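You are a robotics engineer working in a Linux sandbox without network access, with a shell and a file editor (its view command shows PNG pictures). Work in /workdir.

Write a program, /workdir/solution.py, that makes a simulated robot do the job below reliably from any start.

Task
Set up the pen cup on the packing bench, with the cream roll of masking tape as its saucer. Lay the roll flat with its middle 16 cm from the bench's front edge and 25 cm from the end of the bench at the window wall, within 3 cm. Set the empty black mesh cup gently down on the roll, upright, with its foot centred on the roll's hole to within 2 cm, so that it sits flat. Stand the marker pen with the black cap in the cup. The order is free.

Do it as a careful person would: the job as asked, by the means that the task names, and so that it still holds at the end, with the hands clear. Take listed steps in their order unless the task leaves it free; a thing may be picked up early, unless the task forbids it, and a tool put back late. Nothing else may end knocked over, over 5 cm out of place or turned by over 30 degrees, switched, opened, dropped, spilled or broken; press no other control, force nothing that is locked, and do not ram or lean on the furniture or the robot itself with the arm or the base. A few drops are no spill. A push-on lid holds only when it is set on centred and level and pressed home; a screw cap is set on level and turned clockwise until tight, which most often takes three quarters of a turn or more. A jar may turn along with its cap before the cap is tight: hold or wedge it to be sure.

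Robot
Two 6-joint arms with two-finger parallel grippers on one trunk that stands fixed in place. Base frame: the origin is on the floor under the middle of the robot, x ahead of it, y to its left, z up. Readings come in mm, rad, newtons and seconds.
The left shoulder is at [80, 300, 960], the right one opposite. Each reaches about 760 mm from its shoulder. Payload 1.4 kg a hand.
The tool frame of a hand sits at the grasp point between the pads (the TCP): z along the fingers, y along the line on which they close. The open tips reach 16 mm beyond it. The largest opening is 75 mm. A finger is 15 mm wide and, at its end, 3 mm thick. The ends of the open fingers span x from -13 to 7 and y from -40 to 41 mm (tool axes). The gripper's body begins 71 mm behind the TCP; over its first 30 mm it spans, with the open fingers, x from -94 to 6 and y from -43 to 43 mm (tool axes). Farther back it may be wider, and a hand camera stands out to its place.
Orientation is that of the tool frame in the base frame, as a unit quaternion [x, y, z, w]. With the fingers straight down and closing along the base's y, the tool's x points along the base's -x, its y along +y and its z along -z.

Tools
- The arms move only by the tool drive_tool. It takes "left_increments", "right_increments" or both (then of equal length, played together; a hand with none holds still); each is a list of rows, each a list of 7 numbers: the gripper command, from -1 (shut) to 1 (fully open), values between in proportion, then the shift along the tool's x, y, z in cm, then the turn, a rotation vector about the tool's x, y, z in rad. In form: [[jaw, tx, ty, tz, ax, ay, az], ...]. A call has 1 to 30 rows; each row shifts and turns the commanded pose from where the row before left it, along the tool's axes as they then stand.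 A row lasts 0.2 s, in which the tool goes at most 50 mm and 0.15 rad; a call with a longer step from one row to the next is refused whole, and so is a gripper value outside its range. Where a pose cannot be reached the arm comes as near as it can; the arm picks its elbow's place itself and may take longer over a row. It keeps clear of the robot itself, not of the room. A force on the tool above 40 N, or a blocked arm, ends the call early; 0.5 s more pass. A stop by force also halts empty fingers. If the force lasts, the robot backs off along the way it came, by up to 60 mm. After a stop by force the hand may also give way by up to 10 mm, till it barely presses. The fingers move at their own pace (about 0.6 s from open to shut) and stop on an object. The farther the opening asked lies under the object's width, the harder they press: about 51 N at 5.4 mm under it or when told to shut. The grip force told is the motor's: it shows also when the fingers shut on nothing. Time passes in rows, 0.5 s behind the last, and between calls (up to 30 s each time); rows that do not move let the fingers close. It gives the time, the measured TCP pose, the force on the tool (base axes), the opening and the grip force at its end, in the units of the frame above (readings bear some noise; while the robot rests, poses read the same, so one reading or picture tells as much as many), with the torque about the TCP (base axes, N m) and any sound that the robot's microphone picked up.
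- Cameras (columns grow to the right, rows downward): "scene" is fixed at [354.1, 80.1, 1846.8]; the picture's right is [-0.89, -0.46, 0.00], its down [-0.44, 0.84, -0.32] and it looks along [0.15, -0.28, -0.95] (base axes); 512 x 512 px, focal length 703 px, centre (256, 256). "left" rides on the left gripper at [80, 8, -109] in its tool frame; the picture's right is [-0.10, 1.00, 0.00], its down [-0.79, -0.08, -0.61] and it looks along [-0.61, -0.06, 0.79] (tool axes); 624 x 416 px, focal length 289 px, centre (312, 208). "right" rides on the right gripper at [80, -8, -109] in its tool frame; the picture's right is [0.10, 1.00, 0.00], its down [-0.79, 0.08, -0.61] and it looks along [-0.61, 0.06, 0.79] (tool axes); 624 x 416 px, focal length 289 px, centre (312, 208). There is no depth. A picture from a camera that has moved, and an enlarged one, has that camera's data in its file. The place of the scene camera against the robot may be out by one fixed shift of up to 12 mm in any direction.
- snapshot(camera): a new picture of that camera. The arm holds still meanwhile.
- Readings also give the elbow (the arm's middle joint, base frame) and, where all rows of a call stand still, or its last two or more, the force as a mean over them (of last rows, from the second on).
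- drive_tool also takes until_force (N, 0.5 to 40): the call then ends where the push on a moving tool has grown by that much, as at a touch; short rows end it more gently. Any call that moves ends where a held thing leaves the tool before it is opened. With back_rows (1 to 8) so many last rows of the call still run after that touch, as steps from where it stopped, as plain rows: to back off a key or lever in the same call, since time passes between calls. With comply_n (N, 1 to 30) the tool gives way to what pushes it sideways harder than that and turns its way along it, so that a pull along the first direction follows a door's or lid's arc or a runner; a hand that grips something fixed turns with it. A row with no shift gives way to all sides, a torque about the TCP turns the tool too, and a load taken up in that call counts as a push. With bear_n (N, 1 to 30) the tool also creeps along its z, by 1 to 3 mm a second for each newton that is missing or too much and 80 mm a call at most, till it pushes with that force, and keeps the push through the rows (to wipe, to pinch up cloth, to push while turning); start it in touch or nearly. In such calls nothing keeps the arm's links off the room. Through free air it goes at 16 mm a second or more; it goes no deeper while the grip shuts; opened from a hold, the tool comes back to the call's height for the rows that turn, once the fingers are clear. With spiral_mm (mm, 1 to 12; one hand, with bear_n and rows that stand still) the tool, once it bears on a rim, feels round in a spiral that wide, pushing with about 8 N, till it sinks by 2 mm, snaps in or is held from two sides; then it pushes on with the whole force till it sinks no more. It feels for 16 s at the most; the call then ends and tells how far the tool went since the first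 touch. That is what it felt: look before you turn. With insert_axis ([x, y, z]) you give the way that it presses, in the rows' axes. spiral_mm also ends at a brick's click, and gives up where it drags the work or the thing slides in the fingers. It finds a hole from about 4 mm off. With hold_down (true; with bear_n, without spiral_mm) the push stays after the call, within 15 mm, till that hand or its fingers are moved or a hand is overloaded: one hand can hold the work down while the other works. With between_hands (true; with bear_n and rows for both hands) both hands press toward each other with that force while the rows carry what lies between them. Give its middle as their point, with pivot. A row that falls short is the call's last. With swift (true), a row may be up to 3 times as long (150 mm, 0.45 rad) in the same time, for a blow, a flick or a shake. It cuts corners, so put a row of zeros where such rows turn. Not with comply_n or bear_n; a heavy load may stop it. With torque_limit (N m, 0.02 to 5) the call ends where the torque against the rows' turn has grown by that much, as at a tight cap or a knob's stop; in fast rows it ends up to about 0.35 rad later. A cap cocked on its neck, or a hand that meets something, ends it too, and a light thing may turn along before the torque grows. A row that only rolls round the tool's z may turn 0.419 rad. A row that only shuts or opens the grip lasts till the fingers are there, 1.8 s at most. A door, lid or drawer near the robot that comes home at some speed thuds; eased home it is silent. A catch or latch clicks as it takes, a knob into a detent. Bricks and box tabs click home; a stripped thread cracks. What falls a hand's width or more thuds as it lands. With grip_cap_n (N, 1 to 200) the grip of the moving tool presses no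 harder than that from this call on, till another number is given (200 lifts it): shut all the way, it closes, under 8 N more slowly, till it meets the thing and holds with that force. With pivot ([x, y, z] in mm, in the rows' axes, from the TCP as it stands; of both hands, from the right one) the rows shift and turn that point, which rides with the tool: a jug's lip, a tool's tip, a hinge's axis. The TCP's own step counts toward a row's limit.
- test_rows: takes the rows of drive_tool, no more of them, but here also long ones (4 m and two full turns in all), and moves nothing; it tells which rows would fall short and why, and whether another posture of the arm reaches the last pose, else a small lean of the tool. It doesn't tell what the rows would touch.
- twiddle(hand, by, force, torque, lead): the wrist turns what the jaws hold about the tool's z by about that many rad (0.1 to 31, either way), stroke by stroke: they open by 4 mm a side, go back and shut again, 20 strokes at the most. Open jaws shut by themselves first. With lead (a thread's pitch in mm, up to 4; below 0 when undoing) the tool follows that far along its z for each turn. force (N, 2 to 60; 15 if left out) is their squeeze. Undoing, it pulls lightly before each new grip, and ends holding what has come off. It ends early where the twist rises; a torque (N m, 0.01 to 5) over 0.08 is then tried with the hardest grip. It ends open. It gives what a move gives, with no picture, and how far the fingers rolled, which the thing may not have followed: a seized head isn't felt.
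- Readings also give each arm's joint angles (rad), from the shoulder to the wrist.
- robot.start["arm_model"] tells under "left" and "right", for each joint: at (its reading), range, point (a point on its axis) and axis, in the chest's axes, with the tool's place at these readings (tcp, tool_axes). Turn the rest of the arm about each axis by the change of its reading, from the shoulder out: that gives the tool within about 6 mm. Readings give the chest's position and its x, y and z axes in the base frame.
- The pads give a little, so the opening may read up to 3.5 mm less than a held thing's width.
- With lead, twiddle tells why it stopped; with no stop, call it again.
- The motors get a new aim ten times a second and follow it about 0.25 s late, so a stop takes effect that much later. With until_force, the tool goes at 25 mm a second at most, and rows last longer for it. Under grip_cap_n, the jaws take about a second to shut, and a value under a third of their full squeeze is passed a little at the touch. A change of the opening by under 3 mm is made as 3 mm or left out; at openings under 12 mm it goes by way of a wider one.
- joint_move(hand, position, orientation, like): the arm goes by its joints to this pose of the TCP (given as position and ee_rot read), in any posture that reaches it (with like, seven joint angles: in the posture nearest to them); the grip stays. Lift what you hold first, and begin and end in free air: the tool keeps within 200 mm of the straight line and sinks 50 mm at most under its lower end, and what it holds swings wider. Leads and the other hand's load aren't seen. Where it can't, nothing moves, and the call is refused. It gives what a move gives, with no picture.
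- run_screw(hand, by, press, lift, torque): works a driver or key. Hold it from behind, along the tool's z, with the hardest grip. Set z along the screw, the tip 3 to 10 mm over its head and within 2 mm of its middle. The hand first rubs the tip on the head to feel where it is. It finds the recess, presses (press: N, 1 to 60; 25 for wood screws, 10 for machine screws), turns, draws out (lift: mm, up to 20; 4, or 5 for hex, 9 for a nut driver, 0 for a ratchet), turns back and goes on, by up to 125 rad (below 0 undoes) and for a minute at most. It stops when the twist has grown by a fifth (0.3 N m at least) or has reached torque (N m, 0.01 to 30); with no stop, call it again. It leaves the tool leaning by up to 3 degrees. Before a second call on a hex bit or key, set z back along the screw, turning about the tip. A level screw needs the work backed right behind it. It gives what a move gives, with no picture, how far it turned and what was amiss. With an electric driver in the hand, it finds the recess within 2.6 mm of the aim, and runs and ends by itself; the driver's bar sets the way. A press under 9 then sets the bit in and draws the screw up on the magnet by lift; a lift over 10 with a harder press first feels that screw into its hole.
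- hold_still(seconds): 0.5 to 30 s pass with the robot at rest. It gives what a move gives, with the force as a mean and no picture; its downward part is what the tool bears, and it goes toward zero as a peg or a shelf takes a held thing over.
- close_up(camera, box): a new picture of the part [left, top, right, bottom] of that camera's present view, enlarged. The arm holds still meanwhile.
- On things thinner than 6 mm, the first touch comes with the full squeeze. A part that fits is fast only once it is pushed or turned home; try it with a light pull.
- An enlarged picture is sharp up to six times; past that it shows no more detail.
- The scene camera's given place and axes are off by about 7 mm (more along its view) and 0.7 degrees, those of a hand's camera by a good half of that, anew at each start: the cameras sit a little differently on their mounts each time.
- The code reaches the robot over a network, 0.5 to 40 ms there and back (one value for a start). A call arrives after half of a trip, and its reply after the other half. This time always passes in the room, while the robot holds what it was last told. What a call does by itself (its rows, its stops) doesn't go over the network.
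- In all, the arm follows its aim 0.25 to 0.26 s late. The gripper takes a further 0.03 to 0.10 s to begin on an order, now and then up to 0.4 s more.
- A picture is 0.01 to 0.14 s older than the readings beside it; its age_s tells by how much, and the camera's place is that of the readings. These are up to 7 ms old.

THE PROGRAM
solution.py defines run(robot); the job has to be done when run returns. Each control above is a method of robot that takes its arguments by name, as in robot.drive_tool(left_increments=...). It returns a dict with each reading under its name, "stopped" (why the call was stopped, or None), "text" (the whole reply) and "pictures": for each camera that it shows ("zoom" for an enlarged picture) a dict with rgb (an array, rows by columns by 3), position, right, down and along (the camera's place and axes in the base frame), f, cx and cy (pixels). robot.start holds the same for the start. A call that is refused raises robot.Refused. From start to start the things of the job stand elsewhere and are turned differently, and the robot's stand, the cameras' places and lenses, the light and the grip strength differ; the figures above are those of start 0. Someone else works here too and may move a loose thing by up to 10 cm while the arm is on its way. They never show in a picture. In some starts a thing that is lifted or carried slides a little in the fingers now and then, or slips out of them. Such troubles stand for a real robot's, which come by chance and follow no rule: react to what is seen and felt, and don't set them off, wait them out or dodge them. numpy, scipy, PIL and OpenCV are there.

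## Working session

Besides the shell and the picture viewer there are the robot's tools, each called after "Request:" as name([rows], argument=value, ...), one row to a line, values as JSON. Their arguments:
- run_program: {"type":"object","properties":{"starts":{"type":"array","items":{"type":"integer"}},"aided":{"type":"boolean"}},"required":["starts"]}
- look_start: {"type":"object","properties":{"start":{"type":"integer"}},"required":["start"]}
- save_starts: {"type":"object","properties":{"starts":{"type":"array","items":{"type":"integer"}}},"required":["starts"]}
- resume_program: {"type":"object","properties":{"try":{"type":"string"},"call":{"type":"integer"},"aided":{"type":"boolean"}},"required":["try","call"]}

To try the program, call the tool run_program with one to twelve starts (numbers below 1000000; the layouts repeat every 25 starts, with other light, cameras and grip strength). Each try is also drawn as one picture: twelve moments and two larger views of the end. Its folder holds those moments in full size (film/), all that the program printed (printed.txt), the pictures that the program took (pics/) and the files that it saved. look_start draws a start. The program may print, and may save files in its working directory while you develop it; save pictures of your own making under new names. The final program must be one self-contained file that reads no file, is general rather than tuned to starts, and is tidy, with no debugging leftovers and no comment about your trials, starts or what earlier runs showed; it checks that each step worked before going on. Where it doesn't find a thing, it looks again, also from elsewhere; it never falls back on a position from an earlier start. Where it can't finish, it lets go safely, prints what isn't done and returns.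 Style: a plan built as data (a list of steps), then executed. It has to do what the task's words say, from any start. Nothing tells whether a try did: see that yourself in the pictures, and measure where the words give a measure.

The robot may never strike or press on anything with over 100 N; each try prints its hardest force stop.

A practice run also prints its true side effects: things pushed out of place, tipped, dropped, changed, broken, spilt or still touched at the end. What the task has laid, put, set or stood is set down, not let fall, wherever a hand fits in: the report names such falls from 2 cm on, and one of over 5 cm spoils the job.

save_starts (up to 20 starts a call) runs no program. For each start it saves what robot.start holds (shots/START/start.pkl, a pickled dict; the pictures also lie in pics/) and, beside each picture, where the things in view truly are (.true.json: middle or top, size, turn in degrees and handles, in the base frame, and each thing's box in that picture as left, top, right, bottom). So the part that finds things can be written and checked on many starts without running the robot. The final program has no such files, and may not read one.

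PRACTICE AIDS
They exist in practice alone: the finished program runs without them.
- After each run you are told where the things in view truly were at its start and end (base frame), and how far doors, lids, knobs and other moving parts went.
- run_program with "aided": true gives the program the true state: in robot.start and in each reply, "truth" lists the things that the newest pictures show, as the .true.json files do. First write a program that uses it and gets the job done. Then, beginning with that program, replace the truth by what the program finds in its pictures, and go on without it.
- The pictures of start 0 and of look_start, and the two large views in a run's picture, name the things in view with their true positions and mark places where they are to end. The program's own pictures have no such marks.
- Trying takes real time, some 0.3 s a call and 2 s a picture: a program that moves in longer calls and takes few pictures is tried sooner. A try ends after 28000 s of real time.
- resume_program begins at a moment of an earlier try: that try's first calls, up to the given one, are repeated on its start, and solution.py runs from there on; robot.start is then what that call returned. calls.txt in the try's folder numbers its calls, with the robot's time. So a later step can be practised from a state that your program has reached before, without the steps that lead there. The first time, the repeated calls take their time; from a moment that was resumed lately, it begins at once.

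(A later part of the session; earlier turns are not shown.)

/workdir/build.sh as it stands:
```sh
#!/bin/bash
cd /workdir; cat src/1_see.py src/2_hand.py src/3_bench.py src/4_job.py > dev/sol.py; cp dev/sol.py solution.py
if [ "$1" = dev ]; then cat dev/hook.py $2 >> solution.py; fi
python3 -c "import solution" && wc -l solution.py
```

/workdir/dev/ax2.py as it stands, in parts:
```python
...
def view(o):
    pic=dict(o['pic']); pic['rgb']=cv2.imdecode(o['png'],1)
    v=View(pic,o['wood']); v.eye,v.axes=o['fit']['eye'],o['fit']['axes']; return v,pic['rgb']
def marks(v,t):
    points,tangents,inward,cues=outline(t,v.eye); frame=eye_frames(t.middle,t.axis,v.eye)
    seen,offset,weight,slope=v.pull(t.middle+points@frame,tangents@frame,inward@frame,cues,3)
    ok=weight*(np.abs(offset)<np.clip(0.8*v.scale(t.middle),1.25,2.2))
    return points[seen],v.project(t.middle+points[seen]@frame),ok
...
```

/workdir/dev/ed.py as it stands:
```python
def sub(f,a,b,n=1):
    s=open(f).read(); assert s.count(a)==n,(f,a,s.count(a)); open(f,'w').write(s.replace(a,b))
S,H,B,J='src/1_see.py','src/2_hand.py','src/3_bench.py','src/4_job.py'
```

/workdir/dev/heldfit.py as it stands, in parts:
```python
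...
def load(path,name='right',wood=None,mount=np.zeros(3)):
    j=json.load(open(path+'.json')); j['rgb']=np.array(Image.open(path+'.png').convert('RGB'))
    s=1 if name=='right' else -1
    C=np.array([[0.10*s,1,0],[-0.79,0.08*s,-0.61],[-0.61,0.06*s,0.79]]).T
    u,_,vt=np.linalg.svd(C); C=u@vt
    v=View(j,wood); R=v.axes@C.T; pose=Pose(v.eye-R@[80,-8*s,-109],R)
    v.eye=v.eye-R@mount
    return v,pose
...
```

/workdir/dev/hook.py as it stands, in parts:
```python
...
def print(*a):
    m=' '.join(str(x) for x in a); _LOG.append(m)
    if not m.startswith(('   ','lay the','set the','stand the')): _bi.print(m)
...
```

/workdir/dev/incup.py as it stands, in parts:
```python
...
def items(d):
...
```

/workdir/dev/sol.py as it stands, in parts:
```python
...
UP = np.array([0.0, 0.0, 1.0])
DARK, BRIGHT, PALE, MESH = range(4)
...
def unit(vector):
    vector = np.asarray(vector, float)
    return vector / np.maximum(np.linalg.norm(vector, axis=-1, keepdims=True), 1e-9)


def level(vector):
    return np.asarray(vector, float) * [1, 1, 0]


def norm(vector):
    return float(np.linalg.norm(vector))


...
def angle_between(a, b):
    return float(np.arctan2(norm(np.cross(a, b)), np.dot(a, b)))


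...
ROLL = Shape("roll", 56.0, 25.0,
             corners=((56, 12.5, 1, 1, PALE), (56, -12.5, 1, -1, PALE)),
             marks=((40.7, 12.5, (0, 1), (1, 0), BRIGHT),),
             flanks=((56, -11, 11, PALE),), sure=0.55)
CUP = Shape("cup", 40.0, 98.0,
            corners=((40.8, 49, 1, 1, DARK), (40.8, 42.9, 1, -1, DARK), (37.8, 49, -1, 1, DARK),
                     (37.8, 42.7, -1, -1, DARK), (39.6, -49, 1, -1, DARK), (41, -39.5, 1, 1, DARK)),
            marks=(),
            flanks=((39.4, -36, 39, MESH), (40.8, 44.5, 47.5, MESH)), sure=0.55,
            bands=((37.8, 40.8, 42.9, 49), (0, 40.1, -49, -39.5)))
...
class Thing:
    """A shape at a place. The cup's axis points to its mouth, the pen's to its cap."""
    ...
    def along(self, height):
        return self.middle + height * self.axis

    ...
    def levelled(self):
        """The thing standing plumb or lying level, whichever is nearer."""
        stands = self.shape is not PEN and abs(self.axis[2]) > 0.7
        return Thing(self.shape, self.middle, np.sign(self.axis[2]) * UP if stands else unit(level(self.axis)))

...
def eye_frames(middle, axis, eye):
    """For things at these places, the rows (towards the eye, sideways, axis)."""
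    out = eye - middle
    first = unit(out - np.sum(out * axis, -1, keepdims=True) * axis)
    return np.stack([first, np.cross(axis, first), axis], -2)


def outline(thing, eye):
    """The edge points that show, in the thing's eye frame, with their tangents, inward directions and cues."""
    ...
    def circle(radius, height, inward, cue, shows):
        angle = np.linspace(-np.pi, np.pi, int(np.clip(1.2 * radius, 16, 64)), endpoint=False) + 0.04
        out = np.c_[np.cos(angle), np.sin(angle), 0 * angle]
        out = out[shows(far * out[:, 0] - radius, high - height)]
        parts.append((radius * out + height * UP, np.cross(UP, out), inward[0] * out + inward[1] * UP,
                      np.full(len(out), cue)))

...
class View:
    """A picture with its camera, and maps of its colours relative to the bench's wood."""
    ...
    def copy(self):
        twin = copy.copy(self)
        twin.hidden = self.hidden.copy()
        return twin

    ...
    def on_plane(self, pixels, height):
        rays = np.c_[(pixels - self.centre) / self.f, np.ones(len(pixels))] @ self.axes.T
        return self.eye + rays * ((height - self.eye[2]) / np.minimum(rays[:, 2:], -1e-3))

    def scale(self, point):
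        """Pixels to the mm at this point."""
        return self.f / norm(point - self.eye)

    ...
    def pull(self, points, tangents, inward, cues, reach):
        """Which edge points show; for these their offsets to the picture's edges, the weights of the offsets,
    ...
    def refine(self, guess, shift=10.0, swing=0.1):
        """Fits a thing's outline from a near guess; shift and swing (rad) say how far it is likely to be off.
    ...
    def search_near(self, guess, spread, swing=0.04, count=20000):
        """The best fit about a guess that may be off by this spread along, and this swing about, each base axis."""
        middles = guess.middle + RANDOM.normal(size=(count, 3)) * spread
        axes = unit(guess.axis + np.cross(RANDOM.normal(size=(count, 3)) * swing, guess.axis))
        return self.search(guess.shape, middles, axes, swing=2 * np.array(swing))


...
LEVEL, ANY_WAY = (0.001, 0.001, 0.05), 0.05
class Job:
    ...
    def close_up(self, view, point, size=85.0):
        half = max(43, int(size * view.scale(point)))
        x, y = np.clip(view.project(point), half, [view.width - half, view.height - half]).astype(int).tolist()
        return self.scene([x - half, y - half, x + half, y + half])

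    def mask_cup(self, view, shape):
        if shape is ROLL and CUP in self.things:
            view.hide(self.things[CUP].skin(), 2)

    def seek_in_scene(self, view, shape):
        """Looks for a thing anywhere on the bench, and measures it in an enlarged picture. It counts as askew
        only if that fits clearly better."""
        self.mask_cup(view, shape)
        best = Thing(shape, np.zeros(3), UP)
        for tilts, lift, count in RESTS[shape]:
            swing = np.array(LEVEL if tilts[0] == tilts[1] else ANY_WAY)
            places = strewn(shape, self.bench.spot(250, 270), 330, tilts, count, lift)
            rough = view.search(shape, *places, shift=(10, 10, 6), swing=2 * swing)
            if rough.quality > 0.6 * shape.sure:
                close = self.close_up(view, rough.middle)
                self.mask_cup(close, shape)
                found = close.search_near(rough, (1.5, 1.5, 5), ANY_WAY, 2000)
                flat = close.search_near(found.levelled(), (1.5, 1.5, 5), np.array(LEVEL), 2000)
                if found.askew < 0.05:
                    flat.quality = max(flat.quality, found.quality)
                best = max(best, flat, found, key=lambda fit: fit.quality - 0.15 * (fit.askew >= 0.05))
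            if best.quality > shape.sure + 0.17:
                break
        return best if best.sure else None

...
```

View /workdir/view/a.png

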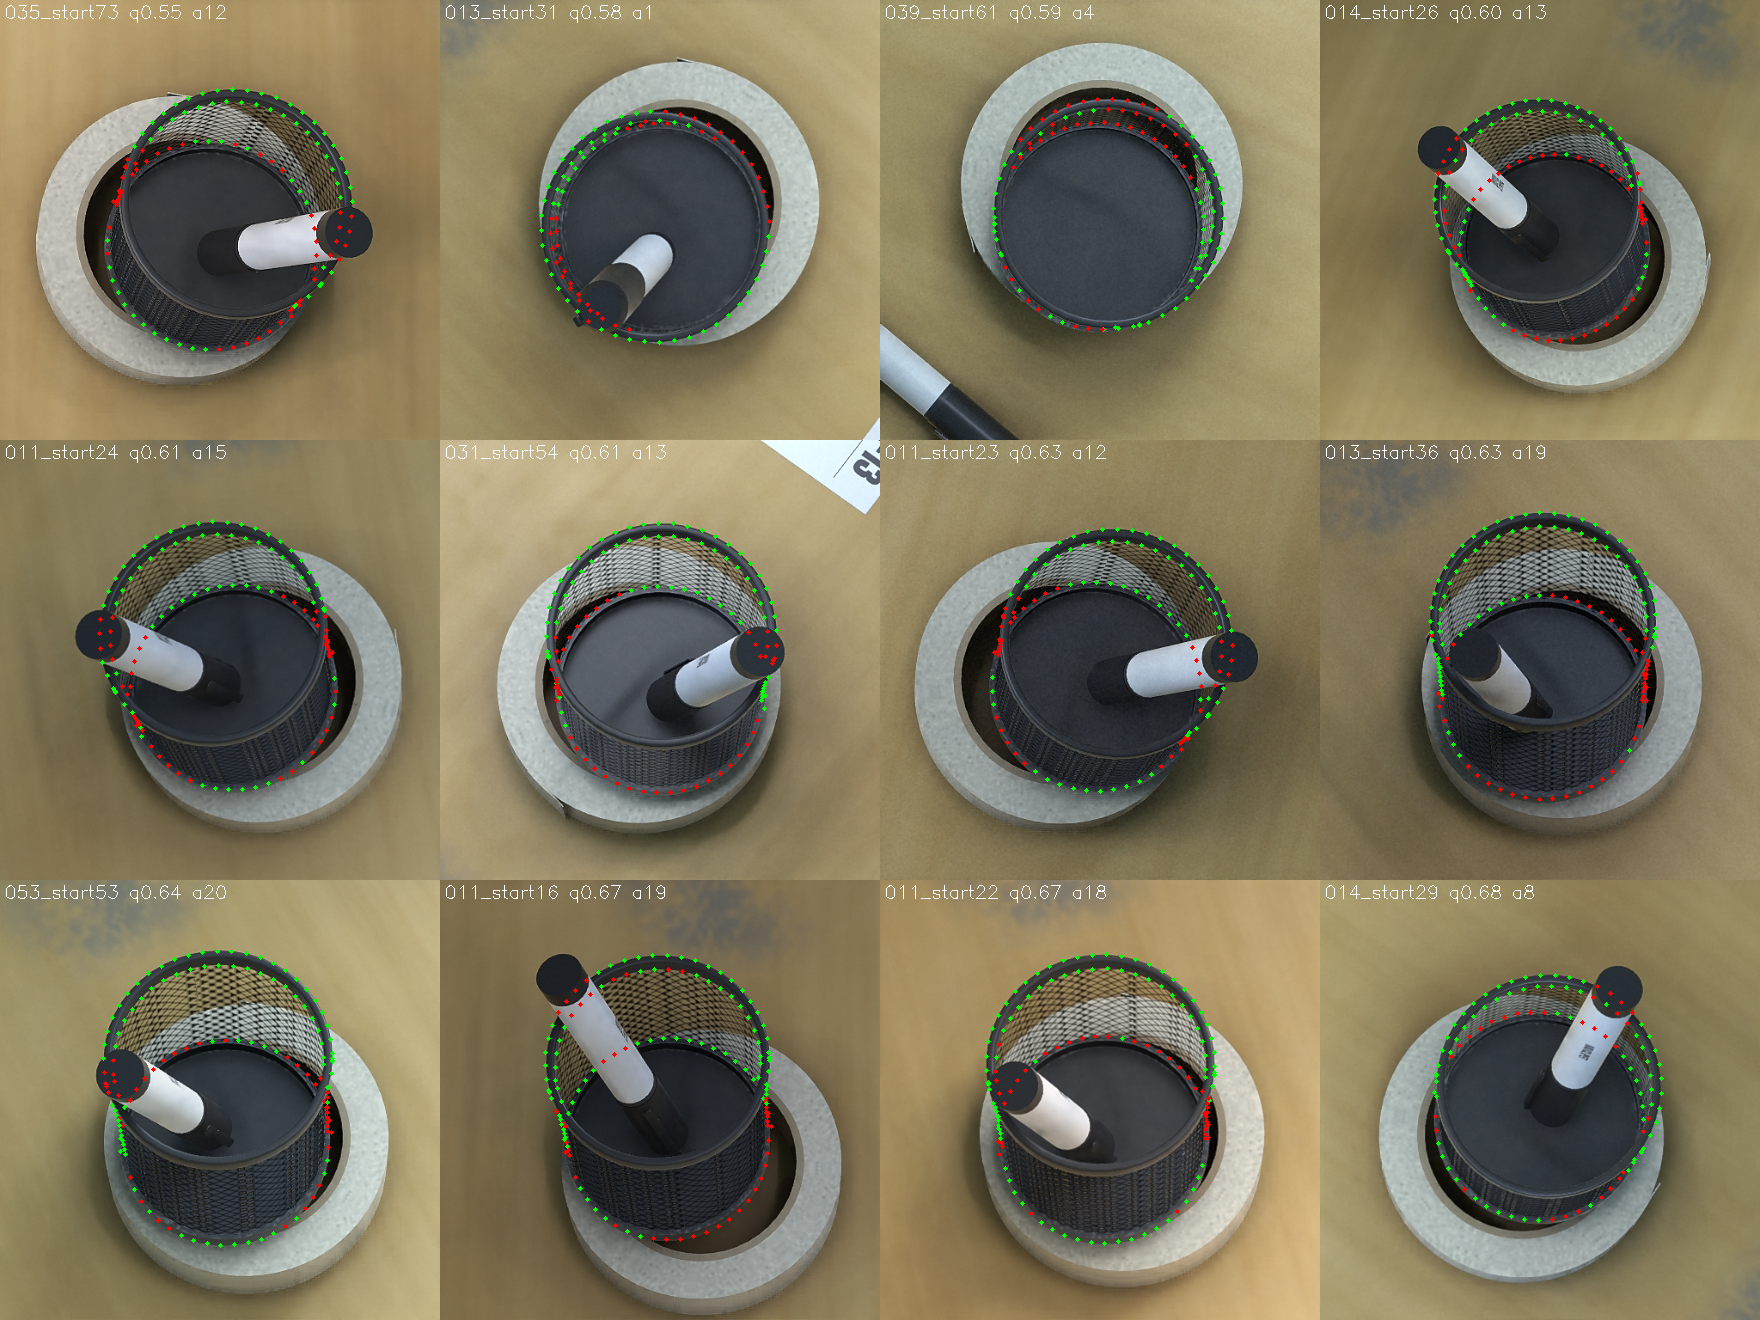

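```bash
cd /workdir && sed -n 341,388p src/1_see.py; cat > dev/ax3.py <<'E'
"""add the clean runs' last surveys to the dataset"""
import sys,glob,json,pickle,os,numpy as np,cv2
sys.path.insert(0,'/workdir/dev'); import sol
from sol import *
from multiprocessing import Pool
def pic(f):
    p=json.load(open(f[:-4]+'.json')); p['rgb']=cv2.imread(f)[...,::-1]; return p
def one(d):
    fs=sorted(glob.glob(d+'/pics/*.png')); out=[]
    if os.path.exists(d+'/looks.pkl') or 'all done' not in open(d+'/printed.txt').read(): return out
    ks=[k for k in range(len(fs)-1) if fs[k].endswith('scene.png') and fs[k+1].endswith('zoom.png')]
    for k in ks[-2:]:
        s=View(pic(fs[k])); p=pic(fs[k+1]); v=View(p,s.wood)
        c=v.on_plane(np.array([[v.width/2,v.height/2]]),924.)[0]
        t=v.search_near(Thing(CUP,c,UP),(4,4,8),np.array(LEVEL),30000)
        rgb=p.pop('rgb')
        out.append(dict(d=d,i=k,pic=p,png=cv2.imencode('.png',rgb)[1],wood=s.wood,fit=dict(eye=v.eye,axes=v.axes,middle=t.middle,q=t.quality,axis=UP),truth={'cup':dict(centre=[0,0,924],tilt=0)}))
    return out
if __name__=='__main__':
    ds=[d for d in sorted(glob.glob('runs/*')) if int(d[5:8])>=15 and os.path.exists(d+'/printed.txt')]
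    with Pool(2) as P: R=sum(P.map(one,ds,1),[])
    pickle.dump(R,open('dev/ax_clean.pkl','wb'))
    print(len(R)); 
    for o in sorted(R,key=lambda o:o['fit']['q'])[:16]: print(o['d'],o['i'],round(o['fit']['q'],2),o['fit']['middle'].round(),round(np.degrees(angle_between(o['fit']['eye']-o['fit']['middle'],UP))))
E
time python3 dev/ax3.py
```

```text
    def search(self, shape, middles, axes, shift=10.0, swing=0.1):
        """The best fit that starts from any of these many places."""
        if shape is PEN:
            pixels = self.project(middles - 5 * axes)
            white = self.shows(pixels) & (self.cues[PALE][self.index(pixels)] > 0.4)
            if white.any():
                middles, axes = middles[white], axes[white]
        sample = Thing(shape, middles.mean(0), axes[0])
        model = outline(sample, self.eye)
        gap = max(1.5, 3.2 * self.scale(sample.middle))
        maps = np.stack([cv2.GaussianBlur(cue, (0, 0), gap / 2) for cue in self.cues])
        for size, keep in ((14, 6000), (48, 600), (len(model[0]), 600)):
            points, tangents, inward, cues = (column[np.linspace(0, len(column) - 1, size).astype(int)]
                                              for column in model)
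            scores = []
            for k in range(0, len(middles), 4000):
                frames = eye_frames(middles[k:k + 4000], axes[k:k + 4000], self.eye)
                scores.append(self.contrast(middles[k:k + 4000, None] + points @ frames, tangents @ frames,
                                            inward @ frames, cues, maps, gap))
            order = np.argsort(-np.concatenate(scores))[:keep]
            middles, axes = middles[order], axes[order]
        fits = []
        while len(middles) and len(fits) < 10:
            fits.append(self.refine(Thing(shape, middles[0], axes[0]), shift, swing))
            apart = np.linalg.norm(middles - middles[0], axis=1) + 40 * np.linalg.norm(axes - axes[0], axis=1) > 7
            middles, axes = middles[apart], axes[apart]
        best = max(fits, key=lambda fit: fit.quality * fit.share ** 0.3)
        return max(best, self.refine(best, shift, swing), key=lambda fit: fit.quality)

    def search_near(self, guess, spread, swing=0.04, count=20000):
        """The best fit about a guess that may be off by this spread along, and this swing about, each base axis."""
        middles = guess.middle + RANDOM.normal(size=(count, 3)) * spread
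        axes = unit(guess.axis + np.cross(RANDOM.normal(size=(count, 3)) * swing, guess.axis))
        return self.search(guess.shape, middles, axes, swing=2 * np.array(swing))


def strewn(shape, centre, reach, tilts, count, lift=(0.0, 0.0)):
    """Random places on the bench within reach of a centre, with the axis tilted within a range (degrees)."""
    tilt, yaw = np.radians(RANDOM.uniform(*tilts, count)), RANDOM.uniform(0, 2 * np.pi, count)
    axes = np.c_[np.sin(tilt) * np.cos(yaw), np.sin(tilt) * np.sin(yaw), np.cos(tilt)]
    heights = BENCH_TOP + half_height(shape, axes) + RANDOM.uniform(*lift, count)
    return np.c_[centre[:2] + RANDOM.uniform(-reach, reach, (count, 2)), heights], axes


164
runs/054_start181 65 0.31 [549. -26. 933.] 1
runs/054_start181 48 0.45 [549. -32. 969.] 1
runs/054_start172 49 0.58 [573. -54. 937.] 19
runs/042_start162 48 0.59 [553. -55. 946.] 13
runs/042_start163 53 0.61 [548. -86. 939.] 16
runs/042_start162 32 0.63 [553. -55. 946.] 13
runs/022_start133 49 0.64 [553. -53. 935.] 5
runs/054_start179 45 0.64 [465. -53. 935.] 6
runs/017_start119 47 0.64 [567. -56. 935.] 5
runs/054_start175 45 0.64 [566. -45. 930.] 20
runs/042_start171 49 0.64 [463. -41. 934.] 13
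runs/042_start170 55 0.65 [546. -53. 924.] 14
runs/023_start136 44 0.66 [509. -45. 928.] 2
runs/023_start142 44 0.66 [514. -52. 934.] 10
runs/023_start140 44 0.66 [560. -46. 925.] 11
runs/022_start130 46 0.66 [561. -50. 924.] 10
real	0m28.224s
user	0m51.514s
sys	0m2.525s
```

```bash
cd /workdir && cat > dev/ax4.py <<'E'
import sys; sys.path.insert(0,'/workdir/dev')
from ax2 import *
D=[o for o in pickle.load(open('dev/ax_clean.pkl','rb')) if '181' in o['d']]
W=np.zeros((2*560,3*560,3),np.uint8)
for r,o in enumerate(D):
    v,rgb=view(o)
    g=Thing(CUP,np.array([[551,-31.6,936.],[552.6,-26.2,939.5]][r]),UP)
    for c,t in enumerate((v.refine(g,2,np.array(LEVEL)),Thing(CUP,o['fit']['middle'],UP),None)):
        if t is None: im=cv2.cvtColor(cv2.resize(np.clip((v.cues[DARK]+3)*70,0,255).astype(np.uint8),(560,560)),8)
        else:
            p,px,ok=marks(v,t); z=560/rgb.shape[1]; im=cv2.resize(rgb,(560,560))[...,::-1].copy()
            for x,g in zip(px,ok): cv2.circle(im,tuple((x*z).round().astype(int).tolist()),2,(0,255,0) if g>.5 else (0,0,255),-1)
            print(t.middle,t.quality,len(p))
        W[r*560:r*560+560,c*560:c*560+560]=im
cv2.imwrite('view/a.png',W)
E
python3 dev/ax4.py
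```

```text
[550.93067566 -31.58299528 936.22548371] 0.5616364479064941 98
[548.97819988 -31.50452594 968.88109308] 0.0 102
[552.66276338 -26.16035055 939.14372191] 0.6044055223464966 98
[549.05767177 -25.95004103 932.9276262 ] 0.0 98
```

View /workdir/view/a.png

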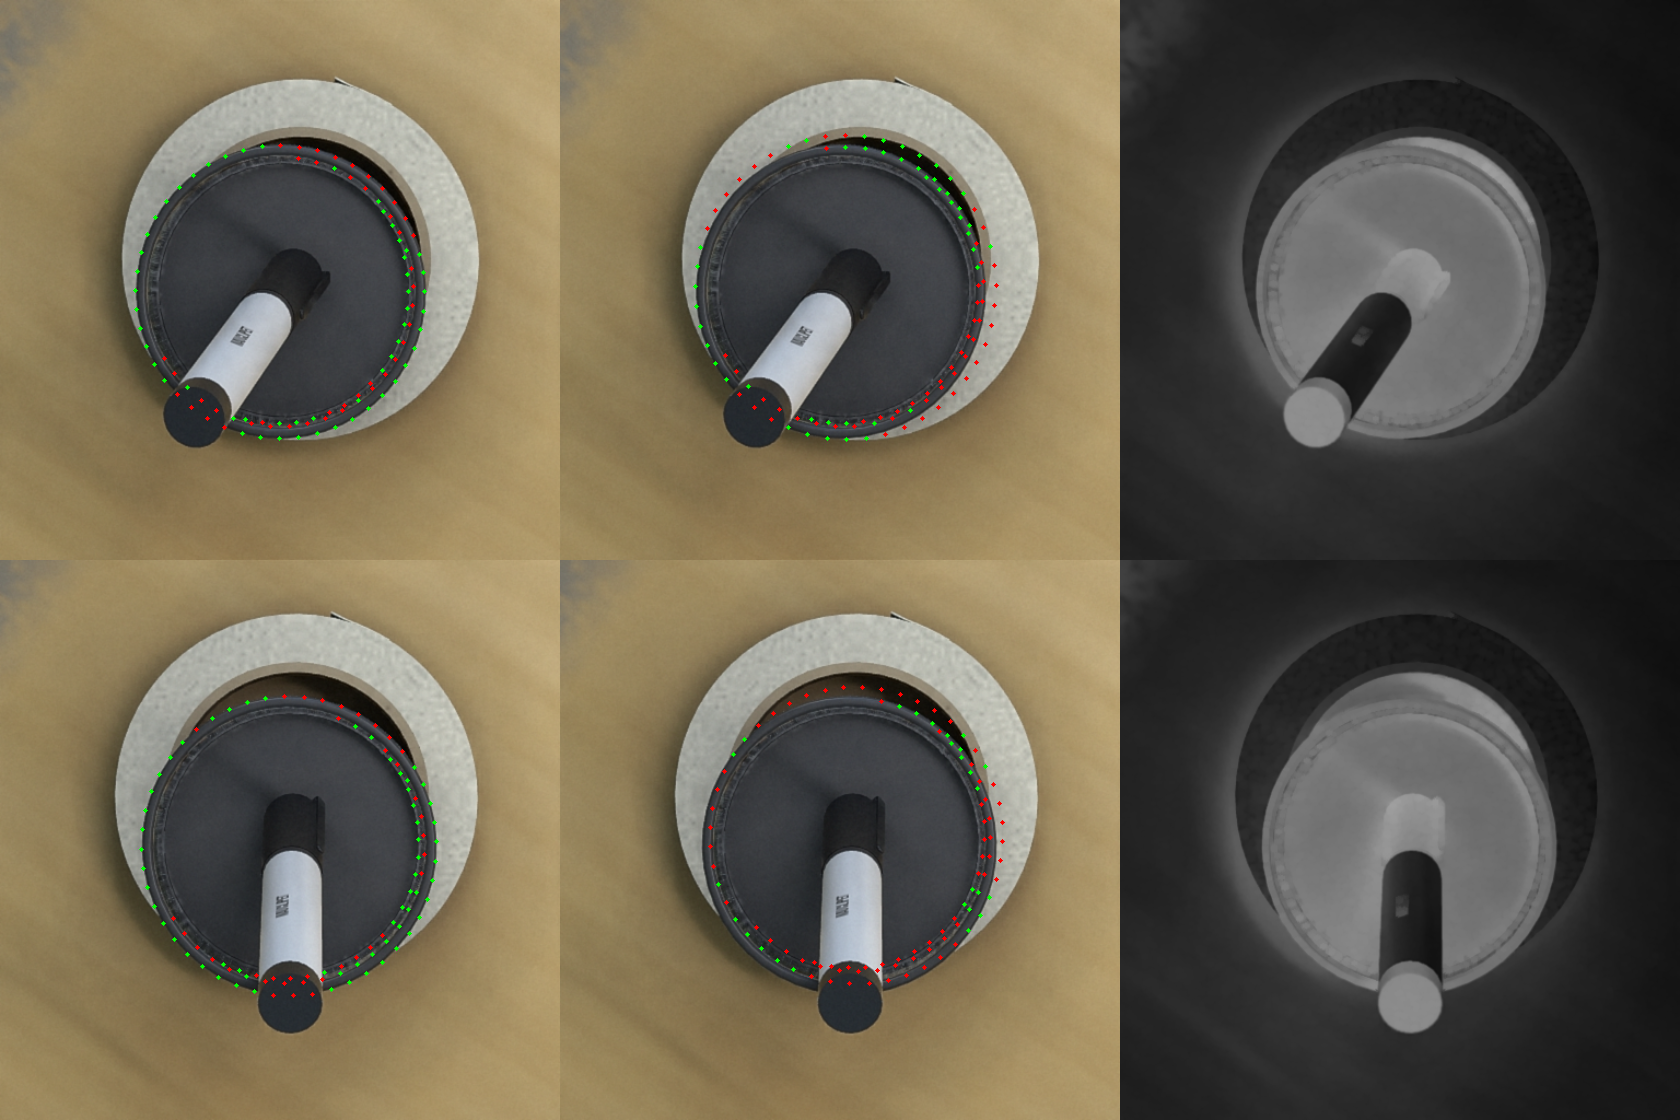

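```bash
cd /workdir && cat > dev/ax5.py <<'E'
import sys; sys.path.insert(0,'/workdir/dev')
from ax2 import *
D=[o for o in D if o['truth']['cup']['tilt']<1]+pickle.load(open('dev/ax_clean.pkl','rb'))
def f(k):
    o=D[k]; v,rgb=view(o); m=o['fit']['middle']
    if '181' in o['d']: m=np.array([[551,-31.6,936.],[552.6,-26.2,939.5]][o['i']>50])
    t=v.refine(Thing(CUP,m,UP),3,np.array(LEVEL))
    if t.quality<0.5: return np.zeros((0,4))
    points,tangents,inward,cues=outline(t,v.eye); frame=eye_frames(t.middle,t.axis,v.eye)
    seen,offset,weight,slope=v.pull(t.middle+points@frame,tangents@frame,inward@frame,cues,3)
    ok=weight*(np.abs(offset)<np.clip(0.8*v.scale(t.middle),1.25,2.2))
    far,_,high=frame@(v.eye-t.middle); e=np.array([far,0,high]); r=(points-0.6*inward-e)[seen]
    a=(r[:,:2]**2).sum(1); b=far*r[:,0]; c=far**2-39.4**2; disc_=b*b-a*c; s=np.sqrt(np.maximum(disc_,0))
    zs=np.c_[high+(-b-s)/a*r[:,2],high+(-b+s)/a*r[:,2]]; cross=(disc_>0)&((zs>-39.5)&(zs<42.9)).any(1)
    g=s/39.4/np.linalg.norm(r,axis=1)
    return np.c_[cross,g,ok,cues[seen]==DARK]
if __name__=='__main__':
    with Pool(2) as P: A=np.concatenate(P.map(f,range(len(D))))
    print('free',A[A[:,0]==0,2].mean())
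    for a,b in zip([0,.02,.03,.04,.05,.06,.08,.1,.13,.17,.22,.3],[.02,.03,.04,.05,.06,.08,.1,.13,.17,.22,.3,1]):
        m=(A[:,0]==1)&(A[:,1]>=a)&(A[:,1]<b)&(A[:,3]==1); print(a,b,m.sum(),A[m,2].mean().round(2))
E
python3 dev/ax5.py
```

```text
free 0.7638396536647134
0 0.02 60 0.64
0.02 0.03 52 0.56
0.03 0.04 116 0.54
0.04 0.05 224 0.43
0.05 0.06 618 0.49
0.06 0.08 1095 0.59
0.08 0.1 1442 0.72
0.1 0.13 2514 0.79
0.13 0.17 3430 0.78
0.17 0.22 3570 0.8
0.22 0.3 4859 0.81
0.3 1 5391 0.77
```

```bash
cd /workdir && cat > dev/ax6.py <<'E'
import sys; sys.path.insert(0,'/workdir/dev')
from ax2 import *
D=D+pickle.load(open('dev/ax_clean.pkl','rb'))
L=np.array(LEVEL)
def old(close,rough):
    found=close.search_near(rough,(1.5,1.5,5),ANY_WAY,2000)
    flat=close.search_near(found.levelled(),(1.5,1.5,5),L,2000)
    if found.askew<0.05: flat.quality=max(flat.quality,found.quality)
    return found,flat
def new(close,rough):
    found=close.search_near(rough,(1.5,1.5,5),ANY_WAY,2000)
    flat=close.search_near(found.levelled(),(1.5,1.5,5),L,2000)
    lv=found.levelled()
    for end in (-0.5,0.5):
        g=Thing(CUP,lv.middle+end*CUP.length*(found.axis-lv.axis),lv.axis)
        flat=max(flat,close.refine(g,5.0,2*L),key=lambda f:f.quality)
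    if found.askew<0.05: flat.quality=max(flat.quality,found.quality)
    return found,flat
def f(k):
    o=D[k]; v,rgb=view(o); m=o['fit']['middle']; rng=np.random.default_rng(k); out=[]
    if '181' in o['d']: m=np.array([[551,-31.6,936.],[552.6,-26.2,939.5]][o['i']>50])
    tilt=o['truth']['cup']['tilt']; ax=UP if tilt<1 else o['fit']['axis']
    a=np.degrees(angle_between(v.eye-m,UP))
    for rep in range(8 if a<5 or 1<tilt<30 else 1):
        rough=Thing(CUP,m+rng.normal(size=3)*[1.5,1.5,5]-[0,0,5],ax)
        for j,fn in enumerate((old,new)):
            found,flat=fn(v,rough); b=max(flat,found,key=lambda fit:fit.quality-0.15*(fit.askew>=0.05))
            d=b.middle-m; d=d-unit(v.eye-m)*(d@unit(v.eye-m))
            out.append((k,j,tilt,a,b.quality,b.askew,norm(d),flat.quality,found.quality))
    return out
if __name__=='__main__':
    with Pool(2) as P: A=np.array(sum(P.map(f,range(len(D)),4),[]))
    np.save('dev/ax6.npy',A); np.set_printoptions(precision=2,suppress=True,linewidth=200)
    for j in (0,1):
        B=A[(A[:,1]==j)&(A[:,2]<1)]; print(j,len(B),'askew',(B[:,5]>=.05).sum(),'unsure',(B[:,4]<.55).sum(),'off',(B[:,6]>2.5).sum(),np.sort(B[:,4])[:12])
        for r in B[(B[:,5]>=.05)|(B[:,6]>2.5)][:12]: print('   ',D[int(r[0])]['d'],r[2:])
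        B=A[(A[:,1]==j)&(A[:,2]>=1)&(A[:,2]<80)]; print(B[::3,2:])
E
time python3 dev/ax6.py
```

```text
0 681 askew 2 unsure 2 off 11 [0.52 0.54 0.56 0.56 0.56 0.57 0.57 0.57 0.57 0.58 0.59 0.59]
    runs/013_start31 [0.   1.34 0.59 0.   5.36 0.59 0.62]
    runs/013_start31 [0.   1.34 0.6  0.   5.37 0.6  0.62]
    runs/013_start31 [0.   1.34 0.57 0.   5.33 0.57 0.62]
    runs/013_start31 [0.   1.34 0.59 0.   5.31 0.59 0.61]
    runs/013_start31 [0.   1.34 0.65 0.   5.37 0.65 0.65]
    runs/013_start31 [0.   1.34 0.66 0.   5.36 0.66 0.66]
    runs/013_start31 [0.   1.34 0.59 0.   5.38 0.59 0.61]
    runs/013_start31 [0.   1.34 0.56 0.   5.37 0.56 0.61]
    runs/031_start54 [ 0.   13.12  0.6   0.    2.93  0.6   0.65]
    runs/054_start181 [0.   0.75 0.59 0.1  5.02 0.43 0.59]
    runs/054_start181 [0.   1.09 0.52 0.13 6.03 0.35 0.52]
[[70.    1.31  0.3   0.    1.6   0.3   0.39]
 [70.    1.31  0.32  0.    1.79  0.32  0.36]
 [70.    1.31  0.28  0.    5.15  0.28  0.37]
 [ 5.    6.19  0.79  0.11  2.44  0.5   0.79]
 [ 5.    6.19  0.79  0.09  1.42  0.5   0.79]
 [ 5.    6.19  0.79  0.09  1.43  0.49  0.79]
 [16.   21.35  0.81  0.28  0.05  0.35  0.81]
 [16.   21.35  0.8   0.28  0.06  0.34  0.8 ]
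 [16.   21.35  0.8   0.26  1.07  0.35  0.8 ]]
1 681 askew 0 unsure 3 off 9 [0.54 0.55 0.55 0.57 0.57 0.57 0.58 0.58 0.58 0.58 0.58 0.58]
    runs/013_start31 [0.   1.34 0.58 0.   5.42 0.58 0.62]
    runs/013_start31 [0.   1.34 0.58 0.   5.42 0.58 0.62]
    runs/013_start31 [0.   1.34 0.6  0.   5.36 0.6  0.62]
    runs/013_start31 [0.   1.34 0.58 0.   5.35 0.58 0.61]
    runs/013_start31 [0.   1.34 0.69 0.   5.43 0.69 0.69]
    runs/013_start31 [0.   1.34 0.69 0.   5.35 0.69 0.69]
    runs/013_start31 [0.   1.34 0.58 0.   5.42 0.58 0.62]
    runs/013_start31 [0.   1.34 0.58 0.   5.42 0.58 0.61]
    runs/031_start54 [ 0.   13.12  0.61  0.    2.9   0.61  0.65]
[[70.    1.31  0.3   0.    1.72  0.3   0.38]
 [70.    1.31  0.33  0.    1.22  0.33  0.37]
 [70.    1.31  0.31  0.    2.43  0.31  0.37]
 [ 5.    6.19  0.79  0.11  2.44  0.5   0.79]
 [ 5.    6.19  0.8   0.09  1.44  0.51  0.8 ]
 [ 5.    6.19  0.79  0.09  1.43  0.52  0.79]
 [16.   21.35  0.8   0.28  0.04  0.36  0.8 ]
 [16.   21.35  0.8   0.28  0.03  0.37  0.8 ]
 [16.   21.35  0.8   0.28  0.04  0.36  0.8 ]]
real	3m44.239s
user	7m7.874s
sys	0m8.035s
```

```bash
cd /workdir && cat > dev/ax7.py <<'E'
import sys,glob,pickle,numpy as np
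sys.path.insert(0,'/workdir/dev')
from sol import *
np.set_printoptions(precision=2,suppress=True,linewidth=200)
G={}
for d in sorted(glob.glob('runs/*')):
    if int(d[5:8])<11: continue
    try: L=pickle.load(open(d+'/looks.pkl','rb'))
    except Exception: continue
    for i,l in enumerate(L):
        if l['tag']!='survey' or l['pic']['f']<1500 or not l['fits']: continue
        f=max(l['fits'],key=lambda f:f['q']); T=l['truth']; s=f['shape']
        if s not in T: continue
        G.setdefault((s,norm(level(f['middle']-T[s]['centre']))<45),[]).append((f['q'],d[5:],i,T[s]['tilt']))
for (s,ok),v in sorted(G.items()):
    v=sorted(v,reverse=not ok); print(s,ok,len(v),np.array([x[0] for x in v[:16]]),[x[1:] for x in v[:4]])
E
python3 dev/ax7.py; grep -n "\.sure" src/*.py | cut -c1-150
```

```text
cup False 184 [0.66 0.66 0.6  0.56 0.56 0.56 0.56 0.56 0.55 0.55 0.55 0.55 0.55 0.55 0.54 0.54] [('039_start54', 58, 0), ('039_start54', 73, 0), ('011_start24', 35, 0), ('012_start16', 33, 0)]
cup True 712 [0.22 0.26 0.32 0.33 0.33 0.34 0.34 0.34 0.35 0.35 0.36 0.36 0.36 0.36 0.36 0.36] [('039_start73', 59, 0), ('038_start73', 61, 0), ('011_start22', 66, 0), ('011_start24', 52, 0)]
pen False 167 [0.69 0.67 0.66 0.66 0.66 0.66 0.61 0.6  0.6  0.59 0.59 0.59 0.58 0.58 0.57 0.57] [('011_start23', 53, 78), ('053_start54', 69, 80), ('053_start54', 80, 80), ('031_start54', 76, 76)]
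pen True 603 [0.27 0.3  0.33 0.37 0.37 0.37 0.38 0.42 0.43 0.43 0.51 0.53 0.55 0.59 0.6  0.64] [('012_start16', 52, 84), ('027_start137', 36, 80), ('014_start27', 51, 75), ('012_start16', 53, 84)]
roll True 685 [0.82 0.82 0.84 0.84 0.84 0.85 0.87 0.87 0.91 0.91 0.91 0.91 0.91 0.91 0.92 0.92] [('018_start117', 4, 0), ('021_start117', 4, 0), ('012_start5', 8, 0), ('012_start5', 4, 0)]
src/1_see.py:123:        return self.quality >= self.shape.sure
src/4_job.py:58:            if rough.quality > 0.6 * shape.sure:
src/4_job.py:66:            if best.quality > shape.sure + 0.17:
src/4_job.py:68:        return best if best.sure else None
src/4_job.py:85:                if found.quality > shape.sure + 0.1 and abs(found.top - BENCH_TOP) < 160:
src/4_job.py:170:            if fit.quality < shape.sure + 0.15:
src/4_job.py:174:                if other.quality > max(shape.sure + 0.1, fit.quality + 0.2) and other.share > 0.4:
src/4_job.py:176:            if fit.sure:
src/4_job.py:181:            elif fit.share > 0.7 and fit.quality < 0.6 * shape.sure:
src/4_job.py:191:        if not seen.sure:
src/4_job.py:196:        if not seen.sure:
src/4_job.py:221:        if shape is PEN or seen.quality < shape.sure + 0.15:
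src/4_job.py:224:        if not seen.sure and shape is PEN and hand.held.tilt > 1.2:
src/4_job.py:226:        if not seen.sure:
```

```bash
cd /workdir && cat > dev/ax8.py <<'E'
import sys; sys.path.insert(0,'/workdir/dev')
from ax2 import *
R=[]
for d in sorted(glob.glob('runs/*')):
    if int(d[5:8])<11: continue
    try: L=pickle.load(open(d+'/looks.pkl','rb'))
    except Exception: continue
    for i,l in enumerate(L):
        if l['tag']!='survey' or l['pic']['f']<1500 or not l['fits']: continue
        f=max(l['fits'],key=lambda f:f['q']); T=l['truth']
        if f['shape']=='cup' and 'cup' in T and norm(level(f['middle']-T['cup']['centre']))>45:
            R.append(dict(d=d,i=i,pic=l['pic'],png=l['png'],wood=l['wood'],fit=f,truth=T))
R.sort(key=lambda o:-o['fit']['q']); pickle.dump(R,open('dev/ax_false.pkl','wb'))
W=np.zeros((3*400,4*400,3),np.uint8); used=set(); n=0
for o in R:
    s=o['d'].split('start')[1]
    if s in used: continue
    used.add(s); v,rgb=view(o); t=Thing(CUP,o['fit']['middle'],o['fit']['axis']); p,px,ok=marks(v,t); z=400/rgb.shape[1]
    im=cv2.resize(rgb,(400,400))[...,::-1].copy()
    for x,g in zip(px,ok): cv2.circle(im,tuple((x*z).round().astype(int).tolist()),2,(0,255,0) if g>.5 else (0,0,255),-1)
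    cv2.putText(im,f"{o['d'][5:]} q{o['fit']['q']:.2f} t{np.degrees(t.tilt):.0f} z{t.bottom:.0f}",(4,18),0,.6,(255,255,255),1)
    W[n//4*400:n//4*400+400,n%4*400:n%4*400+400]=im; n+=1
    if n==12: break
cv2.imwrite('view/a.png',W)
E
python3 dev/ax8.py
```

```text
(no output)
```

View /workdir/view/a.png

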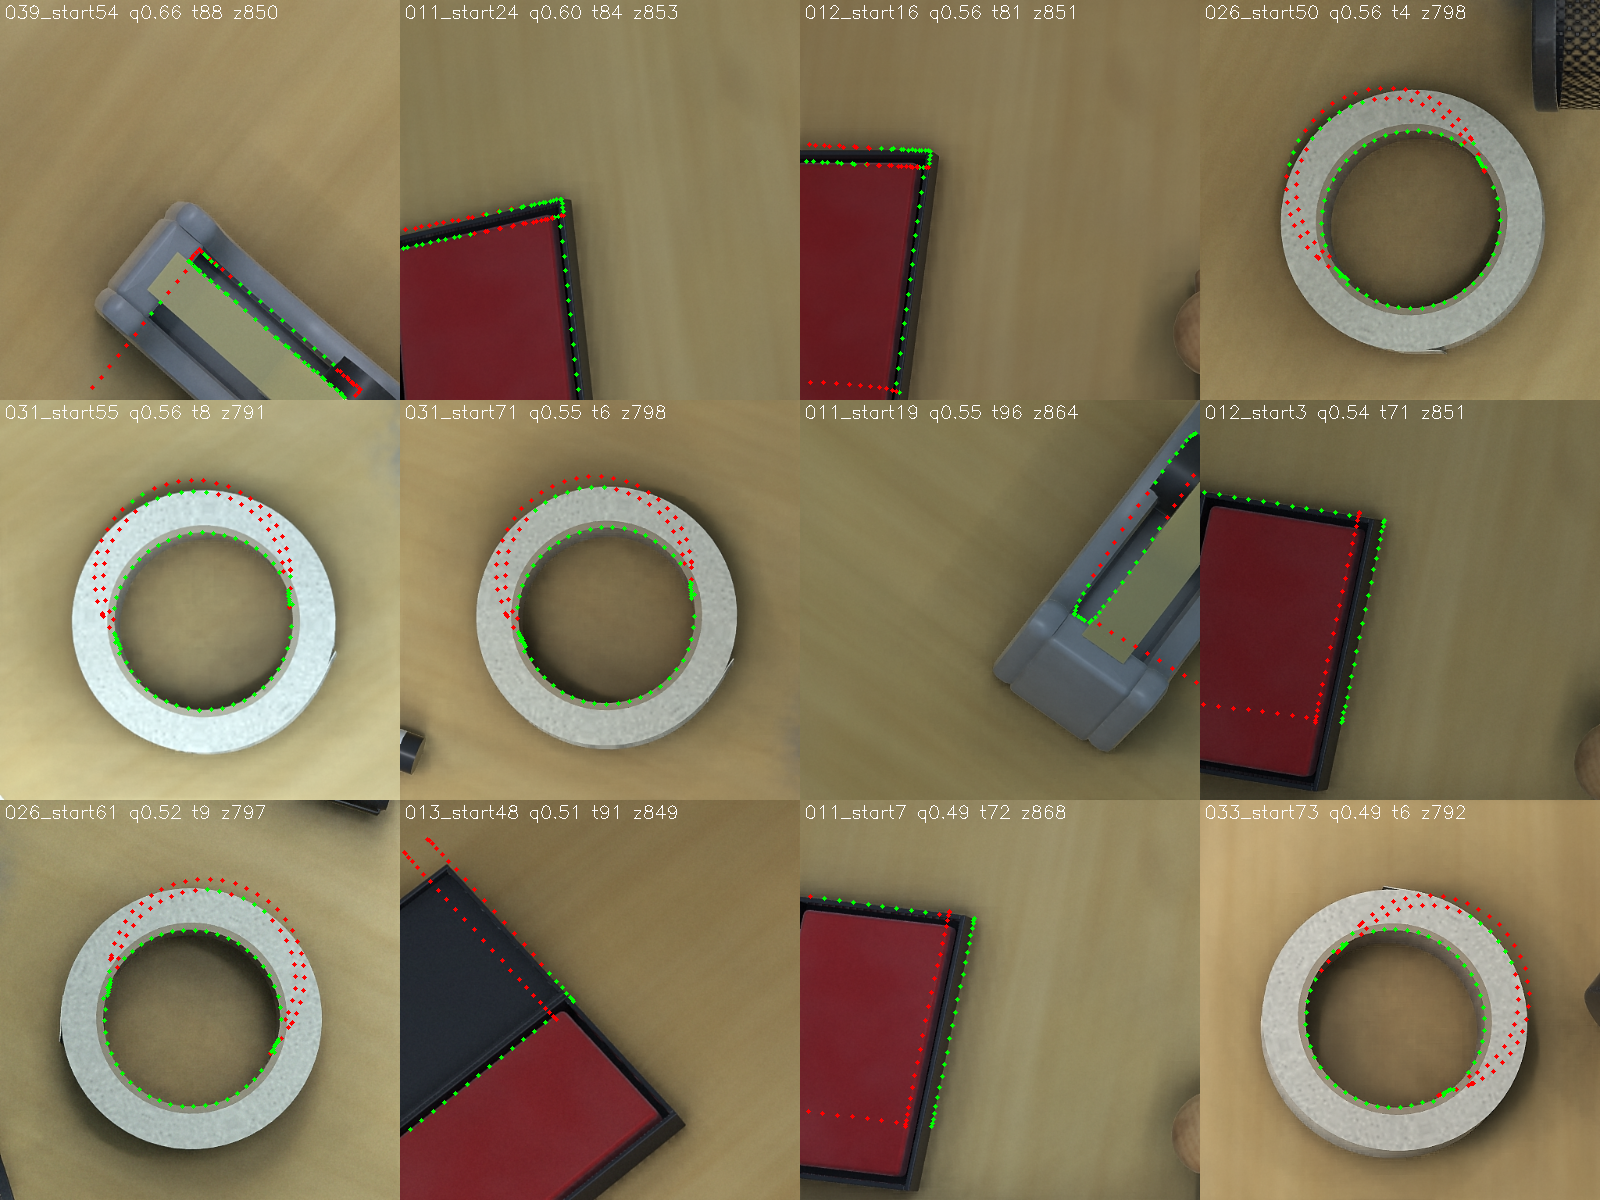

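```bash
cd /workdir && cat > dev/ax9.py <<'E'
import sys; sys.path.insert(0,'/workdir/dev')
from ax2 import *
F=pickle.load(open('dev/ax_false.pkl','rb')); T=[o for o in D if o['truth']['cup']['tilt']>=1]
L=np.array(LEVEL); ALL=T+F
def f(k):
    o=ALL[k]; close,_=view(o)
    rough=Thing(CUP,o['fit']['middle'],o['fit']['axis'])
    found=close.search_near(rough,(1.5,1.5,5),ANY_WAY,2000)
    flat=close.search_near(found.levelled(),(1.5,1.5,5),L,2000)
    lv=found.levelled()
    for end in (-0.5,0.5):
        flat=max(flat,close.refine(Thing(CUP,lv.middle+end*CUP.length*(found.axis-lv.axis),lv.axis),5.0,2*L),key=lambda f:f.quality)
    if found.askew<0.05: flat.quality=max(flat.quality,found.quality)
    b=max(flat,found,key=lambda fit:fit.quality-0.15*(fit.askew>=0.05))
    return k<len(T),o['truth']['cup']['tilt'],np.degrees(b.tilt),b.quality,b.share,b.bottom
if __name__=='__main__':
    with Pool(2) as P: A=np.array(P.map(f,range(len(ALL)),4))
    np.set_printoptions(precision=2,suppress=True,linewidth=200)
    t=A[A[:,0]==1]; print('true'); print(t[np.argsort(t[:,3])][:12,1:], np.median(t[:,3]))
    x=A[A[:,0]==0]
    for name,m in (('false up',x[:,2]<3),('false other',x[:,2]>=3)):
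        y=x[m]; print(name,len(y)); print(y[np.argsort(-y[:,3])][:9,1:])
E
time python3 dev/ax9.py
```

```text
true
[[ 90.     0.01   0.24   1.   867.14]
 [ 70.     0.02   0.27   1.   828.85]
 [ 90.     0.02   0.31   1.   850.6 ]
 [ 91.    18.61   0.35   1.   819.94]
 [ 90.    19.26   0.36   1.   833.19]
 [ 50.     0.03   0.37   1.   897.1 ]
 [ 90.    16.97   0.42   1.   814.17]
 [ 90.    89.97   0.56   1.   843.22]
 [ 90.    89.97   0.58   1.   845.54]
 [ 90.    90.02   0.73   1.   841.12]
 [ 91.    89.87   0.73   1.   844.94]
 [ 90.    90.14   0.79   1.   843.47]] 0.8169595897197723
false up 95
[[  0.     0.03   0.6    1.   886.71]
 [ 90.     0.     0.48   1.   788.55]
 [ 90.     0.     0.47   1.   790.27]
 [ 90.     0.02   0.47   1.   797.9 ]
 [ 90.     0.     0.47   1.   789.87]
 [ 90.     0.04   0.46   1.   779.93]
 [ 90.     0.     0.46   1.   789.35]
 [ 90.     0.07   0.46   1.   788.03]
 [ 90.     0.1    0.45   1.   790.54]]
false other 89
[[  0.   105.65   0.78   0.4  824.63]
 [  0.    90.03   0.66   0.47 868.28]
 [  0.    83.59   0.6    0.42 845.01]
 [  0.    86.75   0.58   0.53 837.25]
 [  0.    89.91   0.57   0.38 864.77]
 [  0.    80.56   0.57   0.45 841.11]
 [  0.    80.57   0.57   0.45 843.45]
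 [  0.    90.03   0.56   0.33 860.32]
 [  0.    80.65   0.56   0.45 860.16]]
real	0m33.461s
user	1m2.857s
sys	0m2.189s
```

```bash
cd /workdir && python3 - <<'E'
import sys; sys.path.insert(0,'dev')
from ed import *
sub(J,'''    def seek_in_scene(self, view, shape):
        """Looks for a thing anywhere on the bench, and measures it in an enlarged picture. It counts as askew
        only if that fits clearly better."""
        self.mask_cup(view, shape)
        best = Thing(shape, np.zeros(3), UP)
''','''    def measure(self, view, rough):
        """Measures a thing in an enlarged picture. It counts as askew only if that fits clearly better."""
        shape, swing = rough.shape, np.array(LEVEL)
        close = self.close_up(view, rough.middle)
        self.mask_cup(close, shape)
        found = close.search_near(rough, (1.5, 1.5, 5), ANY_WAY, 2000)
        axis = found.levelled().axis
        flats = [close.refine(Thing(shape, found.along(end) - end * axis, axis), 5.0, 2 * swing)
                 for end in (-shape.length / 2, shape.length / 2)]
        flat = max(close.search_near(found.levelled(), (1.5, 1.5, 5), swing, 2000), *flats, key=lambda fit: fit.quality)
        if found.askew < 0.05:
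            flat.quality = max(flat.quality, found.quality)
        return found if found.quality > flat.quality + 0.15 else flat

    def seek_in_scene(self, view, shape):
        """Looks for a thing anywhere on the bench. Less of the cup's outline has to match, as the roll's dark hole
        and the pen may hide much of it."""
        self.mask_cup(view, shape)
        fits = []
''')
sub(J,'''            if rough.quality > 0.6 * shape.sure:
                close = self.close_up(view, rough.middle)
                self.mask_cup(close, shape)
                found = close.search_near(rough, (1.5, 1.5, 5), ANY_WAY, 2000)
                flat = close.search_near(found.levelled(), (1.5, 1.5, 5), np.array(LEVEL), 2000)
                if found.askew < 0.05:
                    flat.quality = max(flat.quality, found.quality)
                best = max(best, flat, found, key=lambda fit: fit.quality - 0.15 * (fit.askew >= 0.05))
            if best.quality > shape.sure + 0.17:
                break
        return best if best.sure else None
''','''            if rough.quality > 0.6 * shape.sure:
                fit = self.measure(view, rough)
                if fit.quality >= shape.sure - 0.05 * (shape is CUP):
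                    fits.append(fit)
                if fit.quality > shape.sure + 0.17 and (fit.share > 0.7 or shape is ROLL):
                    break
        return max(fits, key=lambda fit: fit.quality * fit.share ** 0.5 - 0.15 * (fit.askew >= 0.05), default=None)
''')
E
./build.sh && cp solution.py cand_056.py && cp solution.py dev/sol.py && awk 'length>120' solution.py | wc -l
python3 - <<'E'
import pickle,numpy as np
for o in pickle.load(open('/workdir/dev/ax_false.pkl','rb')):
    f=o['fit']
    if f['axis'][2]>.9 and f['middle'][2]>900: print(o['d'],o['i'],round(f['q'],2),f['middle'].round(),o['truth']['cup']['centre'])
E
```

```text
1594 solution.py
0
```

Request:
resume_program(try="054_start181", call=150)

```text
start 181: the program crashed; ended at 174 s after 0 calls; force stops 0; side effects: none; picture: runs/056_start181/film.png
truly, at the start (base frame, mm): masking tape middle [492.0, -236.0, 862.0], turned -83.0 degrees; pen pot middle [679.0, -89.0, 899.0], turned 117.0 degrees; marker pen middle [426.0, -3.0, 859.0], turned 96.0 degrees; pick-up card middle [530.0, 130.0, 850.0], turned -86.0 degrees; rubber stamp middle [690.0, 150.0, 889.0], turned -82.0 degrees; top drawer middle [611.0, 30.0, 641.0], slid to 0.0 (shut 0.0, open 328.0); parcel scale middle [805.0, 400.0, 1060.0], turned -90.0 degrees
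truly, at the end (base frame, mm): masking tape middle [553.0, -48.0, 862.0], turned -69.0 degrees; pen pot middle [564.0, -47.0, 924.0], turned 118.0 degrees; marker pen middle [581.0, -46.0, 945.0], turned 178.0 degrees; parcel scale tare button middle [606.0, 340.0, 914.0], slid to -0.0 (shut 0.0, open 2.0); pick-up card middle [530.0, 130.0, 850.0], turned -86.0 degrees
truly, parts that move: top drawer slides from 0 (shut) to 328 (open) mm: 0 at the start, 0 to 0 on the way, 0 at the end; parcel scale tare button slides from 0 (shut) to 2 (open) mm: -0 at the start, -0 to -0 on the way, -0 at the end
Traceback (most recent call last):
  File "solution.py", line 1571, in run
    job = Job(robot)
  File "solution.py", line 968, in __init__
    self.right, self.left = Hand(robot, "right"), Hand(robot, "left")
                            ~~~~^^^^^^^^^^^^^^^^
  File "solution.py", line 471, in __init__
    self.first_look = self.pose, self.make_view(robot.start["pictures"][name])
                                                ~~~~~~~~~~~~~~~~~~~~~~~^^^^^^
KeyError: 'right'
```

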